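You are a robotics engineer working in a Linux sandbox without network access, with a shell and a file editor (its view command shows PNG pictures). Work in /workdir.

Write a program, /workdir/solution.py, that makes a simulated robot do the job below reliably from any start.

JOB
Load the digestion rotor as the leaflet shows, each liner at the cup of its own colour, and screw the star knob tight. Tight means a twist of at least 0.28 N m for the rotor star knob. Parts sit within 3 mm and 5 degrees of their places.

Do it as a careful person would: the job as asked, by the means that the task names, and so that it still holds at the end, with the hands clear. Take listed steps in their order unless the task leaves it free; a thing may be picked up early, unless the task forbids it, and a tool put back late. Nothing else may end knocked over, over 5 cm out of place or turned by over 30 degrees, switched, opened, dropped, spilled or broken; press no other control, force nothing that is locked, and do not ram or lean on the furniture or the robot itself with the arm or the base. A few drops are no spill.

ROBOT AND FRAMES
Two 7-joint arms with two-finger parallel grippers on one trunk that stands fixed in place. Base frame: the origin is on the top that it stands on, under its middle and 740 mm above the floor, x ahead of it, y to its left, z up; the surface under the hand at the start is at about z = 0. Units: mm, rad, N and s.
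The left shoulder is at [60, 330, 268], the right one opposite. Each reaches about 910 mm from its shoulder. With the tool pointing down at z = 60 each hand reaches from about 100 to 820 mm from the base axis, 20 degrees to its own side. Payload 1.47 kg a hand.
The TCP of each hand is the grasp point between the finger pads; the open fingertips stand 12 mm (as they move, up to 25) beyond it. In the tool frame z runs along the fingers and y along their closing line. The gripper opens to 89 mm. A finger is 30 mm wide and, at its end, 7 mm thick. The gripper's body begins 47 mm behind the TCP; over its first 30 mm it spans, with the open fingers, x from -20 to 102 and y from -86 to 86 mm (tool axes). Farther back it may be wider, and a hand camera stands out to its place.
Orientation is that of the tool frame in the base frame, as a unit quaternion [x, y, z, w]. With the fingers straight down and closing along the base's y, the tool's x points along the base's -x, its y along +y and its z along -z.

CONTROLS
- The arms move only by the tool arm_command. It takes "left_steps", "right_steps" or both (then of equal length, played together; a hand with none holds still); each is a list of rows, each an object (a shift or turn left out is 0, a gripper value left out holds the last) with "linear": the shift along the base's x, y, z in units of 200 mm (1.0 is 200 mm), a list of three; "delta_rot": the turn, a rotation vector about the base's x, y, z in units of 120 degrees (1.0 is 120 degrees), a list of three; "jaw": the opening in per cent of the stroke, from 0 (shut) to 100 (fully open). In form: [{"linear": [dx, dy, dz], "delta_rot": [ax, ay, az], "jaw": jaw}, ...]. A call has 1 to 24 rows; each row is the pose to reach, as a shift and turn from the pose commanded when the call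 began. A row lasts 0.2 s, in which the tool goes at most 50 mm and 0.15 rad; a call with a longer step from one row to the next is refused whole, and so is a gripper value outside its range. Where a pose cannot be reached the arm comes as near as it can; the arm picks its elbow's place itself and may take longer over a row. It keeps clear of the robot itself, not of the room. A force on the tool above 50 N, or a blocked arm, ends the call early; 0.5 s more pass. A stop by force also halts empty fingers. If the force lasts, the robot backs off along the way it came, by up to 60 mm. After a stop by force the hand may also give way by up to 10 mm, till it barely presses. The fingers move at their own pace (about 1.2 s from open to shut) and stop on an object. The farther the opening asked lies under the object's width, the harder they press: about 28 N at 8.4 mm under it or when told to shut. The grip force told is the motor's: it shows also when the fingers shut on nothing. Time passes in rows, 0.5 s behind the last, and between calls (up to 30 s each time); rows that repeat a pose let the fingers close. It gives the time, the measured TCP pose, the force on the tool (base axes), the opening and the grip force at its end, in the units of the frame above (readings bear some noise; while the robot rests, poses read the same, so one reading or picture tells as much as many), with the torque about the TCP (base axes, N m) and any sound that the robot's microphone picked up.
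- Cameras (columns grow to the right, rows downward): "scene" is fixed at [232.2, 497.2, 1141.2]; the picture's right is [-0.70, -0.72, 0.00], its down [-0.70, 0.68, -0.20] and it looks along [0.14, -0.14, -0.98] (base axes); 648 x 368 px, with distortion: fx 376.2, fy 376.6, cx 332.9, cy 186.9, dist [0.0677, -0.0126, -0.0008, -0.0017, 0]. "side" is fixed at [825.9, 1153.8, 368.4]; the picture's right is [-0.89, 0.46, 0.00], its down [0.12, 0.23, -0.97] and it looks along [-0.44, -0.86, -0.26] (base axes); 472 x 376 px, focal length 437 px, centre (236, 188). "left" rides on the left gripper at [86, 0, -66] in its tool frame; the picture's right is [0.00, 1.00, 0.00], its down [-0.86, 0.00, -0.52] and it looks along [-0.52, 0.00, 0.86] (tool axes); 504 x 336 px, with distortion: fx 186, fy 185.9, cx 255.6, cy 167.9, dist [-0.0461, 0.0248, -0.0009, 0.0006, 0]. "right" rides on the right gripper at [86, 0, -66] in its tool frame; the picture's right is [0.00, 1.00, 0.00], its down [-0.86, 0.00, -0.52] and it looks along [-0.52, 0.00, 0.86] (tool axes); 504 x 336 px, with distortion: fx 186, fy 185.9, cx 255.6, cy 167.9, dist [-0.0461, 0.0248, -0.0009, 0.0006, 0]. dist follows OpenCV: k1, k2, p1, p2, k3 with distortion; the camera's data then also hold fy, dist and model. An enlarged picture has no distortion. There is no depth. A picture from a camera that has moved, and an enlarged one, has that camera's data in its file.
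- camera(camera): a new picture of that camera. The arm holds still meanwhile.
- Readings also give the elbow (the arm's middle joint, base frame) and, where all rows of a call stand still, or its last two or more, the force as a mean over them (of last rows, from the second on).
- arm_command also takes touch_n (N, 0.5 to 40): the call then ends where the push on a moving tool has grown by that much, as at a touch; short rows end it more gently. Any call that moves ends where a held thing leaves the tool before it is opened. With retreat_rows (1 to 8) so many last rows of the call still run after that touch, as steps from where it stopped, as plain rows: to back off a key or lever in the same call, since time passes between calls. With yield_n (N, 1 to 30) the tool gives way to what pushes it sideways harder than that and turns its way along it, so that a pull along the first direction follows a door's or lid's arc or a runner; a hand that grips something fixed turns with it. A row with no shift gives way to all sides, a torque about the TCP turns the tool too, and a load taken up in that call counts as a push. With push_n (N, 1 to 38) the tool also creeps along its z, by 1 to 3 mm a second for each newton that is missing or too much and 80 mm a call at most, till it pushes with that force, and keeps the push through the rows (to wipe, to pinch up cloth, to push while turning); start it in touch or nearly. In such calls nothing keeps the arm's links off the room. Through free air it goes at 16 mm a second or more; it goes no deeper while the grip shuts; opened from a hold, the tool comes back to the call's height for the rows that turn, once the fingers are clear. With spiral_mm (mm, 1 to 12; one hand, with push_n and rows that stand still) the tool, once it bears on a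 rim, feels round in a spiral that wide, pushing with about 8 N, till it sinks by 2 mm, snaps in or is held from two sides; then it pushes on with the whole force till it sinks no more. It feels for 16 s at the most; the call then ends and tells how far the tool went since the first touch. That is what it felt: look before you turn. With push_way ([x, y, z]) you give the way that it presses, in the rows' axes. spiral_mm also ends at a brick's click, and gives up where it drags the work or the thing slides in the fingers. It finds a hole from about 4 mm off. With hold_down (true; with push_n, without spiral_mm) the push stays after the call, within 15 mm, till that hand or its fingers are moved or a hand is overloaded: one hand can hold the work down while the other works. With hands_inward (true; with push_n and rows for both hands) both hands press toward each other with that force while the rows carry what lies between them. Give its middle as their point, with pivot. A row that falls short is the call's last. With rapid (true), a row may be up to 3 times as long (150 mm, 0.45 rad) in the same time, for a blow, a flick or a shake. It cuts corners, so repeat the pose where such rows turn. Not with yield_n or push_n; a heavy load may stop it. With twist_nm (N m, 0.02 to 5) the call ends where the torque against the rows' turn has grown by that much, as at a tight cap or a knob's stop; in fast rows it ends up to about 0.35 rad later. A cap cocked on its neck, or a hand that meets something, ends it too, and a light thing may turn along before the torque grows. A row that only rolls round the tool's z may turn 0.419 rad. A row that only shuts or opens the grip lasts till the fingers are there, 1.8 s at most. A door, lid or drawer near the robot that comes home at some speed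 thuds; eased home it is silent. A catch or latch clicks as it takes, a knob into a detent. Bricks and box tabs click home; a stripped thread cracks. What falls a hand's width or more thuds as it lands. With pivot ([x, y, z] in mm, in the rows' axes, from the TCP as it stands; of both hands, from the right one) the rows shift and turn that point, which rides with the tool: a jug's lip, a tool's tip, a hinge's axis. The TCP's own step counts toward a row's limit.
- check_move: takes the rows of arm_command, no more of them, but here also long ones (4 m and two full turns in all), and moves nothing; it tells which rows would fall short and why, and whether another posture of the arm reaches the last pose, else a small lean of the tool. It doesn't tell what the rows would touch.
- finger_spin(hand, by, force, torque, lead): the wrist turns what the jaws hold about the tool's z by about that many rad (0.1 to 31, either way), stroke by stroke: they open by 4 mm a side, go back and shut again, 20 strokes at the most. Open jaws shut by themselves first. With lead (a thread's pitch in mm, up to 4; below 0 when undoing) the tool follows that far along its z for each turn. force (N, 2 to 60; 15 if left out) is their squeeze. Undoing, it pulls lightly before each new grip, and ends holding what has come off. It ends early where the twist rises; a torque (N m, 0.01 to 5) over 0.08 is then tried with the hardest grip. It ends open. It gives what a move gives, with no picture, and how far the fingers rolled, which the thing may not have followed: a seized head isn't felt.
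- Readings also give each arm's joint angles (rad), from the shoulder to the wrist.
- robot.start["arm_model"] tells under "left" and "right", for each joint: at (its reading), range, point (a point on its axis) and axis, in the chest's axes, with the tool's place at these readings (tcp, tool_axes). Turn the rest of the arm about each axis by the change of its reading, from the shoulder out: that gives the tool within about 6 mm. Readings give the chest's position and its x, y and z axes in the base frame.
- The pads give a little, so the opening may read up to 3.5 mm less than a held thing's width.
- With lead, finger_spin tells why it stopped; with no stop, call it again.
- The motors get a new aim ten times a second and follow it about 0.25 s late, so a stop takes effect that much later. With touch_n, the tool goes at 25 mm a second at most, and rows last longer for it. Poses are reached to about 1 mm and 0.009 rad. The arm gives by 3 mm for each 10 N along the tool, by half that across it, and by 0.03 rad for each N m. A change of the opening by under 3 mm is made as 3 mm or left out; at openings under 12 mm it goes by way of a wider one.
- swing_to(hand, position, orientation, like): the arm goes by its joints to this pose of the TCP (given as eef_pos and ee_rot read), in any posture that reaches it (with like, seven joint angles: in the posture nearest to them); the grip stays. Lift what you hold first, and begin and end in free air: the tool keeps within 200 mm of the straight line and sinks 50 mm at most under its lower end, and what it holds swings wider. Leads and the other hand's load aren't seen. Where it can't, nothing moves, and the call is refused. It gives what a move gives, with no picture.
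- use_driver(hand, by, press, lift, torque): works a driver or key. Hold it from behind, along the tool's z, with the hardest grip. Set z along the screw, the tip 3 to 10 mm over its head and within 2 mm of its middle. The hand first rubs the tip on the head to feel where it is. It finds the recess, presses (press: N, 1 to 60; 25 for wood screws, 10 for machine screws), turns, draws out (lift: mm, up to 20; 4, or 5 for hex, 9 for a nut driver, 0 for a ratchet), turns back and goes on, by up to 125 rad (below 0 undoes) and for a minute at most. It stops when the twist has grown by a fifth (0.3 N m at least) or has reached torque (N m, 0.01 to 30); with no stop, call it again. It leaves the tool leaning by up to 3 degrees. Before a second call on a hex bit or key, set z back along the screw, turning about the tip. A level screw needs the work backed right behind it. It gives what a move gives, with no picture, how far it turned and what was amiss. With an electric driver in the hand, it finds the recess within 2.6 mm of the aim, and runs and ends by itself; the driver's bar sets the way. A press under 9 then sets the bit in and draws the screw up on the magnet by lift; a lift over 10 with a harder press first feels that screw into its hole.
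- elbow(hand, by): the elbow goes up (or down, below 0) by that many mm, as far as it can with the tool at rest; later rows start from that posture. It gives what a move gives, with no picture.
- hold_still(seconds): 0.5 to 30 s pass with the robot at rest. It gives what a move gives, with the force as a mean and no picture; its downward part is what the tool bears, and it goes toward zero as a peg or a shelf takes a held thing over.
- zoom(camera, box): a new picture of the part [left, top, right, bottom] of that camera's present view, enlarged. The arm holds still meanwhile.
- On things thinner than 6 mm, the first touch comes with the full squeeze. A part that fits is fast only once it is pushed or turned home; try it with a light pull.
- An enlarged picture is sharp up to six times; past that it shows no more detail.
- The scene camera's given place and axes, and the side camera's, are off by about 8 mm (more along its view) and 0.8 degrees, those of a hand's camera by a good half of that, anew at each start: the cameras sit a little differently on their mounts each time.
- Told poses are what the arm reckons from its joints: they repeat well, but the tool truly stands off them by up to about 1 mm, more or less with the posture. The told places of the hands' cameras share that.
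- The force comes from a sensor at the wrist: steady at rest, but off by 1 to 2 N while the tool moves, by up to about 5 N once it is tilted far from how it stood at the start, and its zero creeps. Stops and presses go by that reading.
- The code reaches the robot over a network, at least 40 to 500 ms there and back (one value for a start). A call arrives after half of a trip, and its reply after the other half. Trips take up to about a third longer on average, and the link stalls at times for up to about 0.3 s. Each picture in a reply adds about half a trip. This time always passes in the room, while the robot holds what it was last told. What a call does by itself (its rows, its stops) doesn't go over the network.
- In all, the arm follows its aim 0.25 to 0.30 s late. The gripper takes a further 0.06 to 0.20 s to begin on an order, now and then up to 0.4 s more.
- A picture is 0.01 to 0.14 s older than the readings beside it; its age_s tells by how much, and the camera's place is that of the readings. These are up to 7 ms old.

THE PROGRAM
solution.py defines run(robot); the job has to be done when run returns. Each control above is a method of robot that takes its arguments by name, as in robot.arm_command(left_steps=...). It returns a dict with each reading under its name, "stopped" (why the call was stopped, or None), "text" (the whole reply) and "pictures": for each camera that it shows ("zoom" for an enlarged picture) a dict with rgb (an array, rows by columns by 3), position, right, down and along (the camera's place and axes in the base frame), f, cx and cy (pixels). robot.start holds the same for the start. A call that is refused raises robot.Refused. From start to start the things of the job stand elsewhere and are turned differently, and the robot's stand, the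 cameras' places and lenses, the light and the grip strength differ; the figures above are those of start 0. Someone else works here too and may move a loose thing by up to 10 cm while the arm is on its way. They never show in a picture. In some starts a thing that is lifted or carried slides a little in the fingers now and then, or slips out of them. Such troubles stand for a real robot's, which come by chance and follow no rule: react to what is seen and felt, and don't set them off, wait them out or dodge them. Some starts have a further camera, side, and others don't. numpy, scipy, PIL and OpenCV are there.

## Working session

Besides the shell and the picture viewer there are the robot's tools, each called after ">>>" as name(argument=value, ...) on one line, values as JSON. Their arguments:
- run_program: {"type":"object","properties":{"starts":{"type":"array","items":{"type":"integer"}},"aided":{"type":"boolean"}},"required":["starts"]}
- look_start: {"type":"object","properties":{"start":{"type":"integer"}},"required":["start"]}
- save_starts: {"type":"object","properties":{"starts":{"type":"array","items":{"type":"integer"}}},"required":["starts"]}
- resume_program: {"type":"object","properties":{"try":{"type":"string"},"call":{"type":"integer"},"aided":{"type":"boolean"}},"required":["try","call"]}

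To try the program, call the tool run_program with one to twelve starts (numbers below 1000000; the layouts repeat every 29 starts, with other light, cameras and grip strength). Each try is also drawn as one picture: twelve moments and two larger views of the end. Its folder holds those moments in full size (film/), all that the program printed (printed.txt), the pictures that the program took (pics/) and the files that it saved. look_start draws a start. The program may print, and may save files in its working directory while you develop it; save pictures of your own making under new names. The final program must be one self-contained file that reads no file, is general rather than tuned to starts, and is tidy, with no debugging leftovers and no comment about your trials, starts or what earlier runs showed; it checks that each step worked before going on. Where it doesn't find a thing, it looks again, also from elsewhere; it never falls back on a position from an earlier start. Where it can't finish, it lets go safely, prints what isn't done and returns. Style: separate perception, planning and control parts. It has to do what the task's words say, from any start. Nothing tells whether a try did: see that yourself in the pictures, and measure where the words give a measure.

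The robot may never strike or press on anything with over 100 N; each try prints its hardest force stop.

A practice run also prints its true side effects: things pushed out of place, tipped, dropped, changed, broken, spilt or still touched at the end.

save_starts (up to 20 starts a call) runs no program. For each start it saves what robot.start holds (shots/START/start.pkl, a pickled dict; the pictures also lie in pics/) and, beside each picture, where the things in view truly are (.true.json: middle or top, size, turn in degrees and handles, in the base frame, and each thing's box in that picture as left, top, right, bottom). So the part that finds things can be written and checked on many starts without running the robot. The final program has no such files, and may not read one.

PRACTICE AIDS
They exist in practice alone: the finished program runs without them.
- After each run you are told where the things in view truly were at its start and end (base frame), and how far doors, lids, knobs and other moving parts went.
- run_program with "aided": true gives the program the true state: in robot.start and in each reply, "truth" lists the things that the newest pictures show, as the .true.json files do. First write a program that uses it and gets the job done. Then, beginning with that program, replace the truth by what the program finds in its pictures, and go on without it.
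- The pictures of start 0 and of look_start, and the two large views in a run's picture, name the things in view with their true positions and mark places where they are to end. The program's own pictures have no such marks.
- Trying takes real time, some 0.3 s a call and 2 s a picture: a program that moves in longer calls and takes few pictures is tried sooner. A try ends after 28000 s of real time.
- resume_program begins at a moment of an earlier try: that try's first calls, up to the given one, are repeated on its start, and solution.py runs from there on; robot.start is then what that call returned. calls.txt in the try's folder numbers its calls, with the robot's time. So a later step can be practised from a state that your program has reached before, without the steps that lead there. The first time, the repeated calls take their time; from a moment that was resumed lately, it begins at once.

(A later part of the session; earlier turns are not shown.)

```bash
cd /workdir; cat src/e_planning.py
```

```text
# ======================================================================================
# Planning
# ======================================================================================

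DOWN = np.diag([1.0, -1.0, -1.0])   # the tool with its fingers straight down and its camera toward +x
FULL_GAP = 88.8
OVER_PARTS = 122.0                  # a height that clears every part standing on the table
OVER_ROTOR = SPINDLE_TOP + 15
MOST_ROLL = 2.4                     # of the wrist, either way from having the camera outward
PICK_SPARE, RELEASE_SPARE = 14.0, 9.0   # by how much the fingers open wider than a part
KNOB_STEP = KNOB.period / 2             # grips this far apart each have one pad on a lobe and one across two
LEANS = (0, 10, -10, 20, -20, 30, -30)  # degrees


@dataclass(frozen=True)
class Grip:
    width: float
    depth: float          # of the fingertips under the part's top


GRIPS = {SLEEVE: Grip(40.0, 24.0), LINER: Grip(32.0, 17.0), LID: Grip(18.0, 12.5), CROSS: Grip(48.0, 17.0),
         KNOB: Grip(42.0, 13.0)}


# ---- The shapes of the robot and the room ---------------------------------------------

def tool_turn(yaw, lean=0.0):
    """The tool with its camera toward `yaw` and its fingertips leaning away from the camera."""
    return turn(yaw) @ DOWN @ spin([0.0, -lean, 0.0])


def fingertip(gap):
    """How far the fingertips stand beyond the TCP."""
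    return np.sqrt(59 ** 2 - (gap / 2 - 7.5) ** 2) - 34


def box_skin(step, *ranges):
    """Points on the faces of a box."""
    axes = [np.linspace(low, high, max(int(np.ceil((high - low) / step)), 1) + 1) for low, high in ranges]
    points = np.array(list(itertools.product(*axes)))
    return points[np.any(np.isclose(points[..., None], np.array(ranges)), axis=(1, 2))]


@lru_cache
def hand_skin(gap):
    """Points on the hand and its camera, in the tool frame."""
    tip, inner = fingertip(gap), gap / 2
    link_y, link_z = 52 + 0.39 * gap, -39 - 0.31 * gap
    finger = np.vstack([box_skin(11, (-16, 16), (inner, inner + 7), (tip - 9, tip)),
                        box_skin(11, (-16, 16), (inner, inner + 14), (tip - 40, tip - 9)),
                        *(box_skin(16, (-16, 16), (y - 8, y), (z - 20, z))
                          for y, z in np.linspace((inner + 17, tip - 42), (link_y, link_z), 4))])
    return np.vstack([finger, finger * [1, -1, 1],
                      box_skin(14, (-27, 27), (-51, 51), (-70, -47)), box_skin(19, (-37, 37), (-51, 51), (-155, -70)),
                      box_skin(12, (-55, -37), (-17, 17), (-120, -84)), box_skin(14, (75, 108), (-14, 14), (-100, -64)),
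                      box_skin(14, (50, 75), (-14, 14), (-125, -90))])


def thing_skin(thing):
    """Points on a thing's solids."""
    return thing.pose.place(np.vstack([arc(radius, z, 12, (x, y))[0] for x, y, radius, bottom, top in thing.kind.solids
                                       for z in np.linspace(bottom, top, int((top - bottom) / 25) + 2)]))


def fingers(tool, gap):
    """The fingers as a thing that hides others from the hand's camera."""
    tip = fingertip(gap)
    pads = [(x, side * (gap / 2 + 6), 7.0, tip - 40, tip + 1) for x in (-11, 0, 11) for side in (-1, 1)]
    links = [(x, side * (gap / 2 + y), 14.0, -70, tip - z) for x in (-6, 6) for side in (-1, 1) for y, z in ((13, 30), (30, 50))]
    return Thing(Kind("fingers", tuple(pads + links)), tool)


def rod(start, end, radius):
    axis = np.asarray(end, float) - start
    length = np.linalg.norm(axis)
    return Thing(Kind("rod", ((0, 0, radius, -0.6 * radius, length + 0.6 * radius),)),
                 Pose(np.asarray(start, float), turn_between(UP, axis / length)))


MAST = [Thing(Kind("mast", ((0, 0, 47.0, 0, 87.0),) + tuple((x, y, 18.0, 85.0, 106.0) for x in range(-105, 57, 20)
                                                            for y in (-12, 12))), Pose.standing(0, 0)),
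        rod((-5, 0, 105), (-190, 0, 815), 19.0)]


def distance_to(thing, points):
    """The distance of points from a thing; below 0 inside it."""
    local = (points - thing.pose.p) @ thing.pose.R
    distance = np.full(points.shape[:-1], np.inf)
    for x, y, radius, bottom, top in thing.kind.solids:
        aside = np.hypot(local[..., 0] - x, local[..., 1] - y) - radius
        above = np.maximum(bottom - local[..., 2], local[..., 2] - top)
        outside = np.hypot(np.maximum(aside, 0), np.maximum(above, 0))
        distance = np.minimum(distance, outside + np.minimum(np.maximum(aside, above), 0))
    return distance


@dataclass
class Room:
    """What is in an arm's way: things, the leaflet (known to within `doubt`) and the wall behind it."""
    things: list
    leaflet: Pose
    doubt: float = 0.0

    def without(self, *things):
        return replace(self, things=[thing for thing in self.things if thing not in things])

    def behind_leaflet(self, points):
        """The distance of points from the leaflet and the wall."""
        across, back, up = np.moveaxis((points - self.leaflet.p) @ self.leaflet.R, -1, 0)
        stand = np.maximum(np.maximum(np.abs(across) - LEAFLET_WIDTH / 2, up - LEAFLET_LENGTH * np.cos(LEAFLET_LEAN)),
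                           up * np.sin(LEAFLET_LEAN) - back * np.cos(LEAFLET_LEAN))
        return np.minimum(stand, WALL_BEHIND_LEAFLET - back) - self.doubt

    def distance(self, points, horizon=120.0):
        """The distance of points from the nearest obstacle, exact up to `horizon`."""
        distance = self.behind_leaflet(points)
        for thing in self.things:
            centre, radius = thing.ball
            near = ((points - centre) ** 2).sum(-1) < (radius + horizon) ** 2
            distance[near] = np.minimum(distance[near], distance_to(thing, points[near]))
        return distance

    def could_stand(self, spots):
        """Whether a part's middle could be over these spots of the table."""
        return self.distance(spots * [1, 1, 0] + 6 * UP, 30.0) > 8


class Linkage:
    """An arm in the posture that keeps its elbow up, in the upright plane through its wrist."""
    FOREARM_KINK = 0.222
    WRIST_SPAN = 144.0, 636.0   # least and greatest distance from the shoulder
    COLUMN_RADIUS = 70.0        # the robot keeps its hand out of this

    def __init__(self, model, chest):
        joints, tool = chest.place(model["point"]), chest.place(model["tcp"])
        self.shoulder = joints[1]
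        self.upper, self.fore = np.linalg.norm(joints[3] - joints[1]), np.linalg.norm(joints[5] - joints[3])
        self.back = (tool - joints[5]) @ chest.R @ model["tool_axes"][2]
        self.aside = np.sqrt(np.sum((tool - joints[5]) ** 2) - self.back ** 2)
        self.sense = np.sign(model["axis"][0][2])

    def posture(self, p, R):
        """For tool poses: the arm's bends (shoulder, elbow, wrist, behind the tool), and its slack in mm."""
        along = R[..., 2]
        hub = p - self.back * along
        forearm = toward(heading(hub - self.shoulder))
        for _ in range(3):
            outward = unit(forearm - along * (forearm * along).sum(-1, keepdims=True))
            wrist = hub - self.aside * outward
            ray = wrist - self.shoulder
            span, radius, level = np.linalg.norm(ray, axis=-1), level_distance(ray, 0), toward(heading(ray))
            cosine = (self.upper ** 2 + span ** 2 - self.fore ** 2) / (2 * self.upper * span)
            rise = (np.arctan2(ray[..., 2], radius) + np.arccos(np.clip(cosine, -1, 1)))[..., None]
            elbow = self.shoulder + self.upper * (level * np.cos(rise) + UP * np.sin(rise))
            drop = np.arcsin(unit(wrist - elbow)[..., 2:]) - self.FOREARM_KINK
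            forearm = level * np.cos(drop) + UP * np.sin(drop)
        bend = -(along * (UP * np.cos(drop) - level * np.sin(drop))).sum(-1)
        roll = np.arccos(np.clip((R[..., 0] * outward).sum(-1), -1, 1))
        slack = np.min([span - self.WRIST_SPAN[0], self.WRIST_SPAN[1] - span,
                        level_distance(hub, self.shoulder) - self.aside - 45,
                        200 * (bend - 0.25), 200 * (MOST_ROLL - roll), 200 * (2.9 - np.abs(heading(ray)))], axis=0)
        return np.stack([np.broadcast_to(self.shoulder, p.shape), elbow, wrist, hub], axis=-2), slack

    def roll(self, tool):
        return wrap(heading(tool.R[:, 0]) - heading(tool.p - self.shoulder))

    def joint_angles(self, tool):
        """Rough joint angles that mark out this posture among the others."""
        return [self.sense * heading(tool.p - self.shoulder), -0.3, 0.0, 1.8, 0.0, 1.6, -self.sense * self.roll(tool)]

    def shape(self, tool, elbow):
        """The whole arm as things."""
        shoulder, _, wrist, hub = self.posture(tool.p, tool.R)[0]
        return [rod(shoulder * [1, 1, 0] + 28 * UP, shoulder, 52.0), rod(shoulder, elbow, 65.0), rod(elbow, wrist, 65.0),
                rod(wrist, hub, 55.0), rod(hub, tool.p, 55.0),
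                rod(tool.place([0, -60, -60]), tool.place([0, 60, -60]), 45.0),
                rod(tool.place([0, 0, -95]), tool.place([85, 0, -85]), 38.0)]

    def margins(self, room, tools, skin):
        """For each tool pose, how far the arm and `skin` keep from the room, and its slack."""
        p, R = np.array([tool.p for tool in tools]), np.array([tool.R for tool in tools])
        bends, slack = self.posture(p, R)
        links = np.concatenate([bends, (p - 155 * R[..., 2])[:, None]], axis=1)
        links = np.linspace(links[:, :-1], links[:, 1:], 8, axis=2)
        arm = (room.distance(links) - np.array([60, 58, 48, 45])[:, None]).min((1, 2))
        points = skin @ R.transpose(0, 2, 1) + p[:, None]
        column = np.hypot(level_distance(points, self.shoulder), np.maximum(points[..., 2] - self.shoulder[2], 0))
        hand = np.minimum(room.distance(points, 45.0), column - self.COLUMN_RADIUS).min(1)
        return np.minimum(arm, hand), slack


# ---- Where to grip, and where to look from --------------------------------------------

def grip_pose(kind, yaw, lean):
    """The tool in a part's own frame, gripping it. A leaning pad takes the part near its lower corner."""
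    grip, R = GRIPS[kind], tool_turn(yaw, lean)
    contact = np.array([18 * lean, 0.0, fingertip(grip.width)])
    corner_drop = (16 - 18 * abs(lean)) * np.sin(abs(lean))
    return Pose((kind.height - grip.depth + corner_drop) * UP - R @ contact, R)


def turns_of(kind):
    """Turns about the vertical at which a part may be set down."""
    return np.arange(0, 2 * np.pi - 0.01, kind.period if kind is CROSS else np.pi / 12)


def best_descents(arm, room, tools, gap, rise, penalties=0.0):
    """Tool poses that the hand can come straight down to from `rise` above: (worth, pose), best first."""
    slack = np.min([arm.posture(np.array([tool.p + height * UP for tool in tools]), np.array([tool.R for tool in tools]))[1]
                    for height in np.linspace(0, rise, 4)], axis=0)
    ranked = []
    for tool, spare, penalty in zip(tools, slack, np.broadcast_to(penalties, len(tools))):
        if spare > 0:
            heights = np.linspace(0, rise, int(rise / 35) + 2)
            margin = arm.margins(room, [tool.raised(height) for height in heights], hand_skin(gap))[0].min()
            if margin > 3:
                worth = min(margin, 14) + 0.1 * min(spare, 30) - 1.5 * abs(arm.roll(tool)) - penalty
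                ranked.append((worth, tool))
    return sorted(ranked, key=lambda item: -item[0])


def pick_poses(arm, room, part, lean):
    grip = GRIPS[part.kind]
    yaws = KNOB_STEP * (np.arange(10) + 0.5) if part.kind is KNOB else np.arange(24) * np.pi / 12
    upright = Pose.standing(*part.pose.p, yaw=part.pose.yaw)
    tools = [upright @ grip_pose(part.kind, yaw, lean) for yaw in yaws]
    return best_descents(arm, room.without(part), tools, grip.width + PICK_SPARE, OVER_PARTS)


def put_poses(arm, room, kind, hold, place, rise, view=None):
    """Tool poses that set a held part (at `hold` in the tool frame) at `place`, the camera toward `view` if given."""
    tools = [place @ Pose.standing(0, 0, yaw=yaw) @ hold.inverse() for yaw in turns_of(kind)]
    askew = 0.0 if view is None else np.abs(wrap(np.array([tool.yaw for tool in tools]) - view))
    return best_descents(arm, room, tools, GRIPS[kind].width + RELEASE_SPARE, rise, 6 * np.maximum(askew - 1.3, 0))


def free_turns(arm, room, tool):
    """How far the hand on the knob can turn back and on, as whole numbers of steps (back first)."""
    limits = []
    for way in (1, -1):
        tools = [Pose(tool.p, turn(way * half * KNOB_STEP / 2) @ tool.R) for half in range(1, 17)]
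        margin, slack = arm.margins(room, tools, hand_skin(GRIPS[KNOB].width + PICK_SPARE))
        limits.append(way * (int(np.argmin(np.append((margin > 6) & (slack > 0), False))) // 2))
    return limits


# ---- Ways through the air -------------------------------------------------------------

def polar(arm, tool):
    """A tool pose as heading, radius, height, roll and tilt (two numbers) about the arm's column."""
    angle, roll = heading(tool.p - arm.shoulder), arm.roll(tool)
    tilt = Rotation.from_matrix(turn(-angle - roll) @ tool.R @ DOWN).as_rotvec()
    return np.array([angle, level_distance(tool.p, arm.shoulder), tool.p[2], roll, *tilt])


def from_polar(arm, x):
    return Pose(arm.shoulder * [1, 1, 0] + x[1] * toward(x[0]) + x[2] * UP, turn(x[0] + x[3]) @ spin(x[4:]) @ DOWN)


def polar_leg(arm, start, end):
    """Tool poses a row apart from one polar pose to another."""
    change = end - start
    length = np.linalg.norm([change[0] * max(start[1], end[1]), change[1], change[2]])
    angle = abs(change[0] + change[3]) + np.linalg.norm(change[4:])
    count = int(np.ceil(max(length / 40, angle / 0.135)))
    return [from_polar(arm, start + change * step / count) for step in range(1, count + 1)]


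def plan_way(arm, room, start, goal, skin, roll=None):
    """Legs of tool poses from start to goal that keep clear of the room, or None."""
    a, b = polar(arm, start), polar(arm, goal)
    if roll is not None:
        a[3] = roll + wrap(a[3] - roll)
    margins, slacks = arm.margins(room, [start, goal], skin)
    top = max(a[2], b[2])
    detours = sorted(itertools.product((0, 40, 90, 160), (0, 70, -70, 150, -150), (0.0, 0.25)),
                     key=lambda detour: detour[0] + abs(detour[1]) + 100 * detour[2])
    best, best_cost = None, np.inf
    for lift, bulge, slant in [(None, 0, 0)] + detours:
        stops = [a, b]
        if lift is not None:
            stops[1:1] = [a + slant * (b - a), b + slant * (a - b)]
            for stop in stops[1:3]:
                stop[1:3] = stop[1] + bulge, top + lift
        legs = [leg for leg in (polar_leg(arm, *pair) for pair in zip(stops, stops[1:])) if leg]
        tools = [tool for leg in legs for tool in leg]
        if not tools:
            return []
        if arm.posture(np.array([tool.p for tool in tools]), np.array([tool.R for tool in tools]))[1].min() < min(*slacks, 0) - 5:
            continue
        margin = arm.margins(room, tools, skin)[0]
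        gone = np.array([[np.linalg.norm(tool.p - end.p) for end in (start, goal)] for tool in tools])
        wanted = np.minimum((margins - 2 + 0.15 * gone).min(1), 22.0)
        cost = np.maximum(wanted - margin, 0).max()
        if cost < best_cost and margin.min() > min(*margins, 10.0) - 3:
            best, best_cost = legs, cost
        if best_cost == 0:
            break
    return best


def parking_poses(arm, room, work):
    """Poses for an idle arm, the farthest from the work first."""
    tools = [from_polar(arm, np.array([angle, radius, height, 0, 0, 0, 0]))
             for angle in np.radians(np.arange(-160, 161, 16)) for radius in (190, 260) for height in (470, 570)]
    margin, slack = arm.margins(room, tools, hand_skin(FULL_GAP))
    bends = [np.vstack([arm.posture(tool.p, tool.R)[0][1:], tool.place([100, 0, 0])]) for tool in tools]
    away = np.array([level_distance(points, work).min() + 0.3 * level_distance(points, work).mean() + 0.5 * tool.p[2]
                     for points, tool in zip(bends, tools)])
    return [tools[i] for i in np.argsort(-away) if margin[i] > 20 and slack[i] > 0]


def viewing_pose(arm, room, spot, height, roll, skin):
    """A free pose with this roll, as nearly at `height` over the spot as may be; or None."""
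    angle, radius = heading(spot - arm.shoulder), level_distance(spot, arm.shoulder)
    changes = sorted(itertools.product((0, 40, -40, 90, -90, -160, -240), (0, 50, 100)), key=lambda c: abs(c[0]) + c[1])
    for outward, upward in changes:
        tool = from_polar(arm, np.array([angle, radius + outward, height + upward, roll, 0, 0, 0]))
        margin, slack = arm.margins(room, [tool], skin)
        if margin[0] > 20 and slack[0] > 0:
            return tool
    return None
```

```bash
cd /workdir; cat src/g_control.py
```

```text
# ======================================================================================
# Control
# ======================================================================================

class Trouble(Exception):
    """A step went otherwise than planned; after a new look it may be tried again."""


def straight(start, goal, step=40.0):
    """Tool poses a row apart along a straight line."""
    shift, rotation = goal.p - start.p, Rotation.from_matrix(goal.R @ start.R.T).as_rotvec()
    count = int(np.ceil(max(np.linalg.norm(shift) / step, np.linalg.norm(rotation) / 0.12, 1)))
    return [Pose(start.p + shift * i / count, spin(rotation * i / count) @ start.R) for i in range(1, count + 1)]


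class Hand:
    """One arm with its gripper and camera."""
    ROWS_IN_A_CALL = 22

    def __init__(self, robot, side):
        self.robot, self.side, self.reading = robot, side, robot.start
        chest = Pose(np.array(self.reading["chest position"]), np.array(self.reading["chest axes"]).T)
        self.arm = Linkage(self.reading["arm_model"][side], chest)
        self.mount = np.zeros(6)
        self.lens = Picture(self.reading["pictures"][side], self.mount)
        self.camera_in_tool = self.tool.inverse() @ self.lens.told
        self.held = None   # the part in the fingers, with its pose in the tool frame

    # ---- Readings

    def read(self, name):
        return np.asarray(self.reading[f"{self.side}_{name}"], float)

    @property
    def tool(self):
        return Pose(self.read("eef_pos"), Rotation.from_quat(self.read("ee_rot")).as_matrix())

    @property
    def gap(self):
        return float(self.read("finger_gap"))

    @property
    def load(self):
        """The held part, in the base frame."""
        return replace(self.held, pose=self.tool @ self.held.pose)

    def shape(self):
        return self.arm.shape(self.tool, self.read("elbow"))

    def skin(self):
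        skin = hand_skin(round(self.gap))
        return skin if self.held is None else np.vstack([skin, thing_skin(self.held)])

    def grips(self, kind):
        """Whether the fingers press on something as wide as this kind of part."""
        return -5.0 < self.gap - GRIPS[kind].width < 3.0 and self.read("finger_force") > 5

    # ---- Pictures

    def picture(self):
        return Picture(self.robot.camera(camera=self.side)["pictures"][self.side], self.mount)

    def close_up(self, points):
        """An enlarged picture that holds these points."""
        view = copy(self.lens)
        view.told = self.tool @ self.camera_in_tool
        pixels = np.clip(view.project(points), 0, view.size)
        size = view.size * np.clip(((np.ptp(pixels, axis=0) + 8) / view.size).max(), 1 / 6, 1)
        corner = np.clip((pixels.min(0) + pixels.max(0) - size) / 2, 0, view.size - size)
        box = [int(round(edge)) for edge in (*corner, *(corner + size))]
        return Picture(self.robot.zoom(camera=self.side, box=box)["pictures"]["zoom"], self.mount)

    # ---- Moves

    def rows(self, tools):
        now = self.tool
        return [{"linear": ((tool.p - now.p) / 200).tolist(),
                 "delta_rot": (Rotation.from_matrix(tool.R @ now.R.T).as_rotvec() / np.radians(120)).tolist()}
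                for tool in tools]

    def call(self, method, **arguments):
        """One order to the robot; returns why it was stopped, or None."""
        try:
            self.reading = getattr(self.robot, method)(**arguments)
        except self.robot.Refused as refusal:
            raise Trouble(f"the robot refused a move: {refusal}")
        return self.reading["stopped"]

    def play(self, tools, **options):
        """Goes through tool poses, a row each; returns why it was stopped, or None."""
        calls = -(-len(tools) // self.ROWS_IN_A_CALL)
        for indices in np.array_split(np.arange(len(tools)), calls):
            stopped = self.call("arm_command", **{f"{self.side}_steps": self.rows([tools[i] for i in indices])}, **options)
            if stopped:
                return stopped
        return None

    def can_follow(self, tools):
        reply = self.robot.check_move(**{f"{self.side}_steps": self.rows(tools)})
        return "fall short" not in reply["text"]

    def follow(self, legs):
        """Goes along legs of tool poses, coming to rest at each corner."""
        tools = [tool for leg in legs for tool in leg + leg[-1:]]
        if not tools:
            return
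        stopped = self.play(tools + tools[-1:])
        if stopped:
            raise Trouble(f"a move was stopped: {stopped}")
        if np.linalg.norm(self.tool.p - tools[-1].p) > 4 or np.trace(self.tool.R.T @ tools[-1].R) < 2.997:
            raise Trouble("the hand fell short of its goal")

    def move(self, goal, step=40.0):
        self.follow([straight(self.tool, goal, step)])

    def travel(self, goal, room):
        """Goes to a pose by a way that keeps clear of the room, and puts the elbow up."""
        roll = -self.arm.sense * self.read("joint angles")[6]
        legs = plan_way(self.arm, room, self.tool, goal, self.skin(), roll)
        if legs is None:
            raise Trouble("there is no free way")
        self.follow(legs)
        tool = self.tool
        if np.linalg.norm(self.arm.posture(tool.p, tool.R)[0][1] - self.read("elbow")) > 70:
            self.call("elbow", hand=self.side, by=200)

    def feel_down(self, goal, edges=(), touch=4.0):
        """Goes straight down to a pose, slowly past the given tool heights; returns whether it touched."""
        heights, z = [], self.tool.p[2]
        while z > goal.p[2]:
            room_below = min([z - edge - 3.0 for edge in edges if z > edge - 2.5], default=20.0)
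            z = max(z - np.clip(room_below, 1.2, 20.0), goal.p[2])
            heights.append(z)
        return bool(heights) and self.play([goal.raised(z - goal.p[2]) for z in heights], touch_n=touch) is not None

    def twist(self, angle, step=0.25, pitch=0.0, **options):
        """Turns the hand about the vertical, following a thread's pitch; returns why it was stopped, or None."""
        count = int(np.ceil(abs(angle) / step))
        rows = [{"linear": [0.0, 0.0, turned * pitch / (2 * np.pi) / 200], "delta_rot": [0.0, 0.0, turned / np.radians(120)]}
                for turned in np.linspace(0, angle, count + 1)[1:].tolist()]
        return self.call("arm_command", **{f"{self.side}_steps": rows}, **options) if rows else None

    def set_gap(self, gap):
        self.call("arm_command", **{f"{self.side}_steps": [{"jaw": float(np.clip(100 * gap / FULL_GAP, 0, 100))}]})

    def release(self):
        self.set_gap(GRIPS[self.held.kind].width + RELEASE_SPARE)
        self.held = None
```

```bash
cd /workdir; sed -n 1,250p src/i_job.py
```

```text
# ======================================================================================
# The job
# ======================================================================================

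class Unfinished(Exception):
    """The job can't be carried on."""


SEAT_HEIGHTS = {SLEEVE: 14.0, LINER: 14.0, LID: 110.0, CROSS: 123.0, KNOB: 153.0}   # of a seated part's underside
THREAD_LENGTH, THREAD_PITCH = 8.8, 1.5
TIGHT_TWIST = 0.41   # N m
SUPPORTS = {LINER: SLEEVE, LID: LINER}
SURE = 0.5   # the outline score from which a thing counts as seen


@dataclass(frozen=True)
class Seat:
    """Where a part belongs: at one of the four cups, or on the spindle."""
    kind: Kind
    cup: int = None
    colour: str = None

    def __str__(self):
        return self.kind.name + (f" at the {self.colour} cup" if self.colour else "")

    @property
    def pose(self):
        """In the rotor's frame."""
        middle = np.zeros(3) if self.cup is None else CUP_CIRCLE * toward(self.cup * np.pi / 2)
        return Pose.standing(*middle[:2], SEAT_HEIGHTS[self.kind])

    @property
    def rim(self):
        """The height at which the part's underside meets what it goes into or over."""
        if self.kind in SUPPORTS:
            return SEAT_HEIGHTS[SUPPORTS[self.kind]] + SUPPORTS[self.kind].height
        return CUP_TOP if self.kind is SLEEVE else SPINDLE_TOP

    def takes(self, part):
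        return part.kind is self.kind and (part.kind is not LINER or part.colour == self.colour)


class Bench:
    """What is known of the table, and the looking that keeps it up to date."""

    def __init__(self, robot):
        self.robot = robot
        self.hands = [Hand(robot, side) for side in ("left", "right")]
        self.hand, self.idle = self.hands
        self.rotor = self.leaflet = self.colours = None
        self.doubt = 35.0
        self.loose = []     # parts on the table
        self.lost = []      # parts that are no longer where they were last seen
        self.loaded = {}    # seat: part, with its pose in the rotor's frame
        self.table = []     # spots where parts have stood

    # ---- What is known

    def assembly(self):
        return {seat: replace(part, pose=self.rotor.pose @ part.pose) for seat, part in self.loaded.items()}

    def things(self):
        return [self.rotor, *self.assembly().values(), *self.loose]

    def room(self, other=None):
        return Room(self.things() + self.lost + MAST + (other or self.idle).shape(), self.leaflet, self.doubt)

    def screens(self, but=None):
        """What may hide a thing from the working hand's camera."""
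        hand = self.hand
        near = [fingers(hand.tool, hand.gap)] + ([hand.load] if hand.held else [])
        return [thing for thing in self.things() + MAST + hand.shape()[:2] + near
                if but is None or thing.kind is not but.kind or np.linalg.norm(thing.pose.p - but.pose.p) > 12]

    def missing(self):
        """The kinds of which fewer parts are known than the kit has."""
        known = [*self.loose, *self.loaded.values(), *([self.hand.held] if self.hand.held else [])]
        return [kind for kind, count in KIT.items() if sum(part.kind is kind for part in known) < count]

    # ---- The first survey

    def survey(self):
        self.find_rotor_and_leaflet()
        self.idle, self.hand = sorted(self.hands, key=lambda hand: -level_distance(hand.arm.shoulder, self.rotor.pose.p))
        self.park()
        self.calibrate()
        pictures = []
        for picture in self.tour(self.rotor.pose.p, 350.0):
            pictures.append(picture)
            self.look_for_parts(picture)
        leaflet, evidence = refine_leaflet(pictures, self.leaflet)
        if evidence > 0.4:
            self.leaflet, self.doubt = leaflet, 6.0
        self.search()

    def find_rotor_and_leaflet(self):
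        pictures = [Picture(self.robot.start["pictures"][name]) for name in ("scene", "left", "right")]
        for roll in (0.0, 1.6, -1.6, None):
            self.leaflet, evidence = find_leaflet(pictures[-6:])
            centre = self.leaflet.place([0, -150, 0]) if evidence > 0.35 else np.array([350.0, 0, 0])
            pose, self.colours, score = max((find_rotor(picture, centre, 450) for picture in pictures[-3:]),
                                            key=lambda found: found[2])
            if evidence > 0.35 and score > 0.5:
                self.rotor = Thing(ROTOR, pose)
                return
            if roll is not None:
                for hand in self.hands:
                    start = polar(hand.arm, hand.tool)
                    hand.follow([polar_leg(hand.arm, start, np.array([start[0], 300, 500, roll, 0, 0, 0]))])
                pictures += [Picture(self.robot.camera(camera="scene")["pictures"]["scene"])]
                pictures += [hand.picture() for hand in self.hands]
        raise Unfinished("the rotor and its leaflet were not found")

    def park(self):
        room = self.room(self.hand)
        for goal in parking_poses(self.idle.arm, room, self.rotor.pose.p)[:12]:
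            with suppress(Trouble):
                return self.idle.travel(goal, room)

    def visit(self, spot, height):
        """Takes the hand over a spot with its camera on four sides in turn, yielding at each."""
        rolls = np.array([-2.2, -0.75, 0.75, 2.2]) * (-1 if self.hand.arm.roll(self.hand.tool) > 0 else 1)
        for roll in rolls:
            goal = viewing_pose(self.hand.arm, self.room(), spot, height, roll, self.hand.skin())
            if goal is not None:
                with suppress(Trouble):
                    self.hand.travel(goal, self.room())
                    yield

    def tour(self, spot, height):
        return (self.hand.picture() for _ in self.visit(spot, height))

    def calibrate(self):
        """Finds how the hand's camera sits on its mount, and with that the rotor's true place."""
        for height in (265.0, 310.0, 240.0):
            self.hand.mount[:] = 0
            sightings = []
            for _ in self.visit(self.rotor.pose.p, height):
                picture = self.hand.close_up(self.rotor.pose.place(arc(115 if sightings else 140, 12, 16)[0]))
                rotor = self.sight_rotor(picture, 120, 27.0)
                if rotor is not None:
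                    sightings.append((picture, rotor))
                    self.rotor = Thing(ROTOR, Pose.standing(*rotor.pose.p[:2], yaw=rotor.pose.yaw))
            if len(sightings) >= 3:
                rotor, misfit = fit_mount(sightings, self.rotor)
                log("calibration", self.hand.mount[:3] * 1e3, self.hand.mount[3:], misfit, [t.score for _, t in sightings])
                if misfit < 0.45:
                    self.rotor = rotor
                    return
        raise Unfinished("the rotor could not be measured")

    def sight_rotor(self, picture, reach, depth):
        """The rotor as it appears in a picture, turned so that its cups have the known colours; or None."""
        pose, colours, score = find_rotor(picture, self.rotor.pose.p, reach)
        quarter = colours.index(self.colours[0])
        rotor = Thing(ROTOR, pose @ Pose.standing(0, 0, yaw=quarter * np.pi / 2))
        rotor = settle_at_any_depth(picture, rotor, [], 4.5, depth)
        if score < 0.3 or rotor.score < 0.35:
            return None
        if not self.loaded:
            self.colours = colours[quarter:] + colours[:quarter]
        return fit_pose(picture, rotor, [], HELD if depth else STANDING)

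    # ---- Keeping track of the loose parts

    def look_for_parts(self, picture):
        """Adds the missing parts that a wide picture hints at and a close-up bears out."""
        room = replace(self.room(), things=self.things() + MAST + [hand.shape()[0] for hand in self.hands])
        hints = find_parts(picture, self.missing(), self.rotor.pose.p, 640, self.screens(), room.could_stand)
        for hint in [hint for hint in hints if hint.score > 0.35][:20]:
            if hint.kind not in self.missing() or room.behind_leaflet(np.linspace(hint.top, picture.pose.p, 20)).min() < -room.doubt:
                continue
            close = self.hand.close_up(thing_skin(hint))
            part = fit_pose(close, settle(close, hint, self.screens(), 7.5, any_yaw=True), self.screens(), STANDING)
            if part.kind is LINER:
                part.colour = band_colour(close, part, self.screens())
            known = [other.colour for other in [*self.loose, *self.loaded.values()]]
            named = part.kind is not LINER or part.colour not in known + [None]
            apart = all(level_distance(part.pose.p, other.pose.p) > 28 for other in self.loose)
            log("hint", hint.kind.name, hint.pose.p[:2], hint.score, part.score, part.colour, coloured_like(close, part), apart)
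            if part.score > 0.6 and named and apart and coloured_like(close, part):
                self.loose.append(part)
                self.table.append(part.pose.p)
        self.lost = [part for part in self.lost if part.kind in self.missing()]

    def review(self, picture):
        """Brings the parts that a picture shows well up to date; those that are gone are looked for in it."""
        for part in list(self.loose):
            screens = self.screens(part)
            if picture.scale(part.top) < 0.5 or level_distance(part.top, picture.pose.p) > 260 \
                    or shown_share(picture, part, screens) < 0.7:
                continue
            seen = fit_pose(picture, settle(picture, part, screens, 6.0), screens, STANDING)
            if seen.score > 0.7 * SURE and coloured_like(picture, seen):
                part.pose, part.score = Pose.standing(*seen.pose.p[:2], yaw=seen.pose.yaw), seen.score
            else:
                log("gone", part.kind.name, part.pose.p, seen.score)
                self.loose.remove(part)
                self.lost.append(part)
        if self.missing():
            self.look_for_parts(picture)

    def search(self, wanted=lambda: False):
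        """Looks from more and more places until all parts are known, or one that is wanted."""
        ring = self.rotor.pose.p + 300 * toward(self.leaflet.yaw + np.radians([0, 180, -60, -120]))
        spots = [part.pose.p for part in self.lost] + [self.rotor.pose.p] + list(ring)
        for spot in spots:
            if wanted() or not self.missing():
                return
            for picture in self.tour(spot, 320.0):
                self.review(picture)
                if not self.missing():
                    return


class Loader:
    """The steps of the leaflet."""
    TRIES = 7

    def __init__(self, bench):
        self.bench, self.hand = bench, bench.hand

    def seats(self):
        cups = list(enumerate(self.bench.colours))
        return [Seat(kind, *cup) for kind in (SLEEVE, LINER, LID) for cup in cups] + [Seat(CROSS), Seat(KNOB)]

    def load(self, seat):
        for _ in range(self.TRIES):
            try:
                if self.hand.held is None:
                    self.fetch(seat)
                self.insert(seat)
                return
            except Trouble as trouble:
                print(f"{seat}: {trouble}")
                self.recover()
        raise Unfinished(f"the {seat} could not be seated")

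    # ---- Taking a part

    def put_options(self, seat, hold):
        """Tool poses that seat a part held in this way, best first."""
        bench = self.bench
        place = bench.rotor.pose @ seat.pose
        outward = None if seat.cup is None else heading(place.p - bench.rotor.pose.p)
        below = bench.assembly().get(replace(seat, kind=SUPPORTS.get(seat.kind)))
        room = replace(bench.room(), things=[thing for thing in bench.room().things if below is None or thing.kind is not below.kind
                                             or level_distance(thing.pose.p, below.pose.p) > 10])
```

```bash
cd /workdir; sed -n 250,500p src/i_job.py
```

```text
                                             or level_distance(thing.pose.p, below.pose.p) > 10])
        return put_poses(self.hand.arm, room, seat.kind, hold, place, self.hover_height(seat) - place.p[2], outward)

    @staticmethod
    def hover_height(seat):
        return max(OVER_ROTOR, seat.rim + (55 if seat.kind is CROSS else 35))

    def choose(self, seat):
        """The part to take for a seat, the tool pose to take it at, and whether that grip can seat it."""
        bench = self.bench
        bench.search(lambda: any(map(seat.takes, bench.loose)))
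        if not any(map(seat.takes, bench.loose)):
            raise Unfinished(f"no part was found for the {seat}")
        options, room = [], bench.room()
        for lean in np.radians(LEANS):
            for part in filter(seat.takes, bench.loose):
                for worth, tool in pick_poses(self.hand.arm, room, part, lean)[:3 if part.kind is CROSS else 1]:
                    puts = [] if lean and part.kind is KNOB else self.put_options(seat, tool.inverse() @ part.pose)
                    worth = (min(worth, puts[0][0]) if puts else worth - 30) - 12 * abs(lean)
                    options.append((worth, part, tool, bool(puts)))
            if options and max(option[0] for option in options) > 11 - 12 * abs(lean):
                break
        if not options:
            raise Unfinished(f"the part for the {seat} is out of the hand's reach")
        log("choice", [(round(o[0], 1), o[3]) for o in options])
        return max(options, key=lambda option: option[0])[1:]

    def fetch(self, seat):
        for _ in range(2):
            part, tool, direct = self.choose(seat)
            self.pick(part, tool)
            if direct:
                return
            self.set_aside()
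        raise Trouble("no grip was found that can seat the part")

    def pick(self, part, tool):
        bench, hand, grip = self.bench, self.hand, GRIPS[part.kind]
        planned = part.pose
        hand.set_gap(grip.width + PICK_SPARE)
        hand.travel(tool.raised(OVER_PARTS), bench.room())
        bench.review(hand.picture())
        if part not in bench.loose:
            raise Trouble("the part is no longer where it was")
        tool = part.pose @ planned.inverse() @ tool if part.kind.period else tool.shifted(part.pose.p - planned.p)
        log("pick", part.kind.name, part.colour, part.pose.p, "moved", part.pose.p - planned.p, part.score, polar(hand.arm, tool))
        if not best_descents(hand.arm, bench.room().without(part), [tool], grip.width + PICK_SPARE, OVER_PARTS):
            raise Trouble("the way down to the part is not free")
        if not hand.can_follow(straight(hand.tool, tool)):
            log("cannot follow")
        hand.move(tool.raised(grip.depth + 12), 25.0)
        if hand.feel_down(tool, touch=5.0):
            raise Trouble("the fingers met something on the way down")
        hand.set_gap(grip.width - 10)
        log("gripped", hand.gap, hand.read("finger_force"), hand.tool.p - tool.p, hand.read("contact_force"))
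        if not hand.grips(part.kind):
            raise Trouble("the fingers did not close on the part")
        hold = hand.tool.inverse() @ part.pose
        hand.held = replace(part, pose=Pose(hold.p * [1, 0, 1], hold.R))
        bench.loose.remove(part)
        hand.follow([straight(hand.tool, tool.raised(12), 6.0), straight(tool.raised(12), tool.raised(OVER_PARTS), 30.0)])
        self.check_grip()

    def check_grip(self):
        if not self.hand.grips(self.hand.held.kind):
            raise Trouble("the part has left the fingers")

    def set_aside(self):
        """Stands the held part on a free spot of the table."""
        bench, hand = self.bench, self.hand
        kind, room = hand.held.kind, bench.room()
        spots = np.array([(a + b) / 2 for a, b in itertools.combinations_with_replacement(bench.table, 2)]) * [1, 1, 0]
        worth = np.minimum(room.distance(spots + 10 * UP) - kind.radius, 70)
        worth -= 0.2 * np.maximum(np.abs(level_distance(spots, hand.arm.shoulder) - 390) - 120, 0)
        for spot in spots[np.argsort(-worth)][:20]:
            for _, tool in put_poses(hand.arm, room, kind, hand.held.pose, Pose.standing(*spot[:2]), OVER_PARTS)[:1]:
                hand.travel(tool.raised(OVER_PARTS), room)
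                place = tool @ hand.held.pose
                self.measure_held(hand.close_up(thing_skin(hand.load)))
                tool = place @ hand.held.pose.inverse()
                hand.move(tool.raised(15), 25.0)
                hand.feel_down(tool.raised(-4), [tool.p[2]])
                bench.loose.append(replace(hand.held, pose=Pose.standing(*place.p[:2], yaw=place.yaw)))
                hand.release()
                hand.move(tool.raised(OVER_PARTS), 30.0)
                return
        raise Unfinished(f"there is no free spot to set the {kind.name} down")

    # ---- Seating a part

    def measure_held(self, picture):
        hand = self.hand
        self.check_grip()
        seen = find_held(picture, hand.load, hand.tool, [fingers(hand.tool, hand.gap)])
        change = hand.held.pose.inverse() @ hand.tool.inverse() @ seen.pose
        log("held", seen.score, "shift", change.p, "turn", Rotation.from_matrix(change.R).as_rotvec(degrees=True), "gap", hand.gap)
        debug_picture(picture, [seen], [fingers(hand.tool, hand.gap)], "held")
        if seen.score < SURE:
            raise Trouble("the part in the fingers could not be made out")
        hand.held = replace(hand.held, pose=hand.tool.inverse() @ seen.pose)

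    def measure(self, picture, thing, slack):
        screens = self.bench.screens(thing)
        seen = fit_pose(picture, settle(picture, thing, screens, 4.5), screens, slack)
        log("measure", thing.kind.name, seen.score, "shift", seen.pose.p - thing.pose.p, "top", seen.top - thing.top, "tilt", np.degrees(seen.pose.tilt))
        debug_picture(picture, [seen], screens, "measure")
        if seen.score < 0.7 * SURE:
            raise Trouble(f"the {thing.kind.name} is not where it was")
        return seen

    def aim(self, seat, place, whole):
        """Measures the held part and its seat in one picture; returns the part's pose when seated."""
        bench, hand = self.bench, self.hand
        below = replace(seat, kind=SUPPORTS.get(seat.kind))
        support = bench.rotor if whole or below not in bench.loaded else bench.assembly()[below]
        picture = hand.close_up(np.vstack([thing_skin(hand.load), thing_skin(support)]))
        self.measure_held(picture)
        seen = self.measure(picture, support, STANDING if support is bench.rotor else LEANING)
        if support is bench.rotor:
            bench.rotor = replace(seen, pose=Pose.standing(*seen.pose.p, yaw=seen.pose.yaw))
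            middle = bench.rotor.pose.place(seat.pose.p)
        else:
            middle = seen.top + (seat.pose.p[2] - seat.rim) * UP
        yaw = place.yaw - (wrap(place.yaw - bench.rotor.pose.yaw, np.pi / 2) if seat.kind is CROSS else 0)
        return Pose.standing(*middle, yaw=yaw)

    def insert(self, seat):
        bench, hand = self.bench, self.hand
        options = self.put_options(seat, hand.held.pose)
        if not options:
            self.set_aside()
            raise Trouble("this grip can't seat the part")
        if seat.kind is KNOB:
            options.sort(key=lambda option: -min(hand.arm.roll(option[1]), 2.1) - min(option[0], 8))
        tool = options[0][1]
        log("put", seat, options[0][0], polar(hand.arm, tool))
        place = tool @ hand.held.pose
        hand.travel(tool.raised(self.hover_height(seat) - place.p[2]), bench.room())
        place = self.aim(seat, place, whole=True)
        hover = min(self.hover_height(seat), seat.rim + (55 if seat.kind is CROSS else 35)) - place.p[2]
        for _ in range(3):
            hand.move(place.raised(hover) @ hand.held.pose.inverse(), 25.0)
            place = self.aim(seat, place, whole=False)
            log("  off", hand.load.pose.p - place.p, np.degrees(hand.load.pose.tilt), hand.read("joint angles"))
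            if level_distance(hand.load.pose.p, place.p) < 1.5 and hand.load.pose.tilt < 0.03:
                break
        tool = place @ hand.held.pose.inverse()
        rim = tool.p[2] + seat.rim - seat.pose.p[2]
        hand.move(tool.raised(rim - tool.p[2] + 8), 15.0)
        if seat.kind is KNOB:
            return self.screw(seat, tool, rim)
        edges = [rim, tool.p[2]] + ([tool.p[2] + 15] if seat.kind is CROSS else [])
        touched = hand.feel_down(tool.raised(-3), edges)
        short = hand.tool.p[2] - tool.p[2]
        log("  down", touched, hand.reading["stopped"], "short", short, hand.tool.p - tool.p, hand.read("contact_force"), hand.gap)
        self.check_grip()
        if short > 6.0:
            hand.move(tool.raised(hover), 15.0)
            raise Trouble(f"the part stopped {short:.0f} mm short of its seat")
        part = replace(hand.load, score=0.0)
        hand.release()
        bench.loaded[seat] = replace(part, pose=bench.rotor.pose.inverse() @ part.pose)
        hand.move(tool.raised(max(70.0, OVER_ROTOR + 25 - tool.p[2])), 20.0)
        seen = self.measure(hand.close_up(thing_skin(part)), part, LEANING)
        bench.loaded[seat] = replace(part, pose=bench.rotor.pose.inverse() @ seen.pose)
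        log("  seated", seat, bench.loaded[seat].pose.p - seat.pose.p, np.degrees(seen.pose.tilt))

    # ---- The knob

    def screw(self, seat, tool, rim):
        """Starts the knob on its thread, runs it down stroke by stroke, and tightens it."""
        bench, hand = self.bench, self.hand
        over_seat = tool.p[2]
        hand.feel_down(tool.raised(THREAD_LENGTH - 1), [rim, rim - 5])
        self.check_grip()
        back, on = free_turns(hand.arm, bench.room(), hand.tool)
        log("  knob on", hand.tool.p[2] - over_seat, back, on, hand.gap)
        hand.twist(on * KNOB_STEP, push_n=5.0)
        left = hand.tool.p[2] - over_seat
        log("  started", left, hand.read("contact_force"), hand.read("moment"))
        if left > THREAD_LENGTH + 1.5:
            hand.move(tool.raised(rim - tool.p[2] + 30), 5.0)
            raise Trouble("the knob did not take the thread")
        knob = hand.load
        hand.held = None
        axis = hand.tool
        for _ in range(int(1.6 * THREAD_LENGTH / THREAD_PITCH * 10 / (back - on)) + 2):
            self.regrip(axis, (back - on) * KNOB_STEP)
            start = hand.tool
            stopped = hand.twist((on - back) * KNOB_STEP, pitch=THREAD_PITCH, twist_nm=0.09)
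            turned = (start.yaw - hand.tool.yaw + 0.1) % (2 * np.pi) - 0.1
            axis = axis.raised(-turned * THREAD_PITCH / (2 * np.pi))
            log("  stroke", turned, axis.p[2] - over_seat, hand.tool.p - axis.p, hand.gap, hand.read("contact_force"), hand.read("moment"))
            if stopped and axis.p[2] - over_seat < 2.0:
                break
        self.regrip(axis, KNOB_STEP * round(((back - on) * KNOB_STEP / 2 - ((back - on) * KNOB_STEP - turned)) / KNOB_STEP))
        zero = hand.read("moment")[2]
        for _ in range(30):
            hand.twist(-0.035)
            twist = hand.read("moment")[2] - zero
            log("  tight", twist, hand.tool.yaw, hand.gap)
            if twist > TIGHT_TWIST:
                break
        hand.set_gap(GRIPS[KNOB].width + PICK_SPARE)
        hand.move(hand.tool.raised(70), 20.0)
        knob = replace(knob, pose=Pose.standing(*knob.pose.p[:2], SEAT_HEIGHTS[KNOB], hand.tool.yaw + np.pi / 2))
        seen = self.measure(hand.close_up(thing_skin(knob)), knob, HELD)
        log("  seated", seat, (bench.rotor.pose.inverse() @ seen.pose).p - seat.pose.p, np.degrees(seen.pose.tilt))
        bench.loaded[seat] = replace(knob, pose=bench.rotor.pose.inverse() @ seen.pose)
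        print(f"knob tightened to {twist:.2f} N m")

    def regrip(self, axis, angle):
        hand = self.hand
        hand.set_gap(GRIPS[KNOB].width + PICK_SPARE)
        hand.twist(angle, step=0.4)
        hand.move(Pose(axis.p, turn(hand.tool.yaw) @ DOWN))
        hand.set_gap(GRIPS[KNOB].width - 10)

    def recover(self):
        """Gets the hand back into free air, and the knowledge of the table up to date."""
        bench, hand = self.bench, self.hand
        if hand.held and not hand.grips(hand.held.kind):
            bench.lost.append(replace(hand.held, pose=Pose.standing(*hand.load.pose.p[:2])))
            hand.held = None
            log("lost at", hand.tool.p, hand.gap)
            debug_picture(hand.picture(), [], [], "lost")
        if hand.held is None:
            hand.set_gap(max(hand.gap + 6, 50))
        lowest = hand.tool.place(hand.skin())[:, 2].min()
        with suppress(Trouble):
            if lowest < OVER_PARTS:
                hand.move(hand.tool.raised(OVER_PARTS - lowest), 20.0)
        bench.review(hand.picture())


def run(robot):
    bench = Bench(robot)
    try:
        bench.survey()
        log("parts", [(part.kind.name, part.colour, part.pose.p.round()[:2].tolist()) for part in bench.loose], bench.missing())
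        loader = Loader(bench)
        for seat in loader.seats():
            loader.load(seat)
        bench.hand.move(bench.hand.tool.raised(80))
    except Unfinished as reason:
        print("Not done:", reason)
```

```bash
cd /workdir; ls runs/011_start2 | grep -v '^d[0-9]' ; grep -E "knob on|started|stroke|tight" runs/011_start2/log.txt | cut -c1-170; grep -E "seated" runs/011_start2/log.txt | cut -c1-150; tail -3 runs/011_start2/calls.txt; cat runs/011_start2/printed.txt
```

```text
calls.txt
film
film.png
log.txt
pics
printed.txt
solution.py
286   knob on 8.43 0 -7 41.60
287   started 7.43 [-2.8 -5.8  4.2] [-0.11  0.15  0.07]
292   stroke 4.40 6.38 [0.6  0.3  0.05] 41.90 [1.8 3.2 0.1] [0.   0.02 0.07]
297   stroke 4.40 5.33 [0.6 0.3 0.4] 41.60 [-0.6 -0.1  0.2] [-0.01 -0.06  0.01]
302   stroke 4.40 4.28 [1.1  0.4  0.25] 41.60 [3.6 1.9 0.2] [-0.01 -0.02  0.07]
307   stroke 4.40 3.23 [0.4 0.1 0.1] 41.90 [2.3 2.5 0.5] [0.01 0.   0.06]
312   stroke 4.40 2.18 [ 1.    0.1  -0.35] 41.60 [4.  0.3 0.5] [ 0.04 -0.06  0.05]
317   stroke 4.39 1.13 [ 0.5 -0.1  0.3] 41.90 [0.2 5.2 4.3] [-0.41 -0.13  0.06]
322   stroke 4.40 0.08 [0.9  0.3  0.05] 41.90 [-3.3  0.3  2.9] [-0.33 -0.21  0.07]
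327   stroke 2.52 -0.52 [-0.1   1.    0.55] 41.90 [-0.1  0.6  0.1] [-0.07 -0.03  0.  ]
332   tight 0.09 -0.24 41.90
333   tight 0.12 -0.28 41.90
334   tight 0.15 -0.31 41.90
335   tight 0.21 -0.35 41.90
336   tight 0.19 -0.38 41.90
337   tight 0.19 -0.41 41.90
338   tight 0.26 -0.45 41.90
339   tight 0.33 -0.48 41.90
340   tight 0.45 -0.52 41.90
343 PRINT knob tightened to 0.45 N m
 57   seated sleeve at the blue cup [ 0.49  0.25 -0.44] 0.14
 75   seated sleeve at the red cup [-0.32  0.72 -0.62] 0.17
 93   seated sleeve at the yellow cup [-0.81 -1.18 -0.09] 0.22
111   seated sleeve at the green cup [ 0.24 -0.25 -0.52] 0.06
129   seated liner at the blue cup [ 0.85  0.71 -0.32] 0.25
148   seated liner at the red cup [-0.19 -1.02 -0.17] 0.30
166   seated liner at the yellow cup [-0.3   0.74 -0.13] 0.18
183   seated liner at the green cup [ 1.    0.29 -0.31] 0.04
202   seated lid at the blue cup [ 1.52 -0.08 -0.56] 0.31
220   seated lid at the red cup [ 0.51 -0.8  -0.39] 0.26
237   seated lid at the yellow cup [-0.43 -0.13 -0.78] 0.13
254   seated lid at the green cup [ 0.52 -0.58 -0.44] 0.15
271   seated cross [ 0.54  0.1  -0.05] 0.07
343   seated knob [ 0.28  0.31 -0.26] 0.22
342 654.5 s arm_command
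343 654.8 s zoom
344 656.7 s arm_command
knob tightened to 0.45 N m
real 388 s, cpu 24 s, calls 344
```

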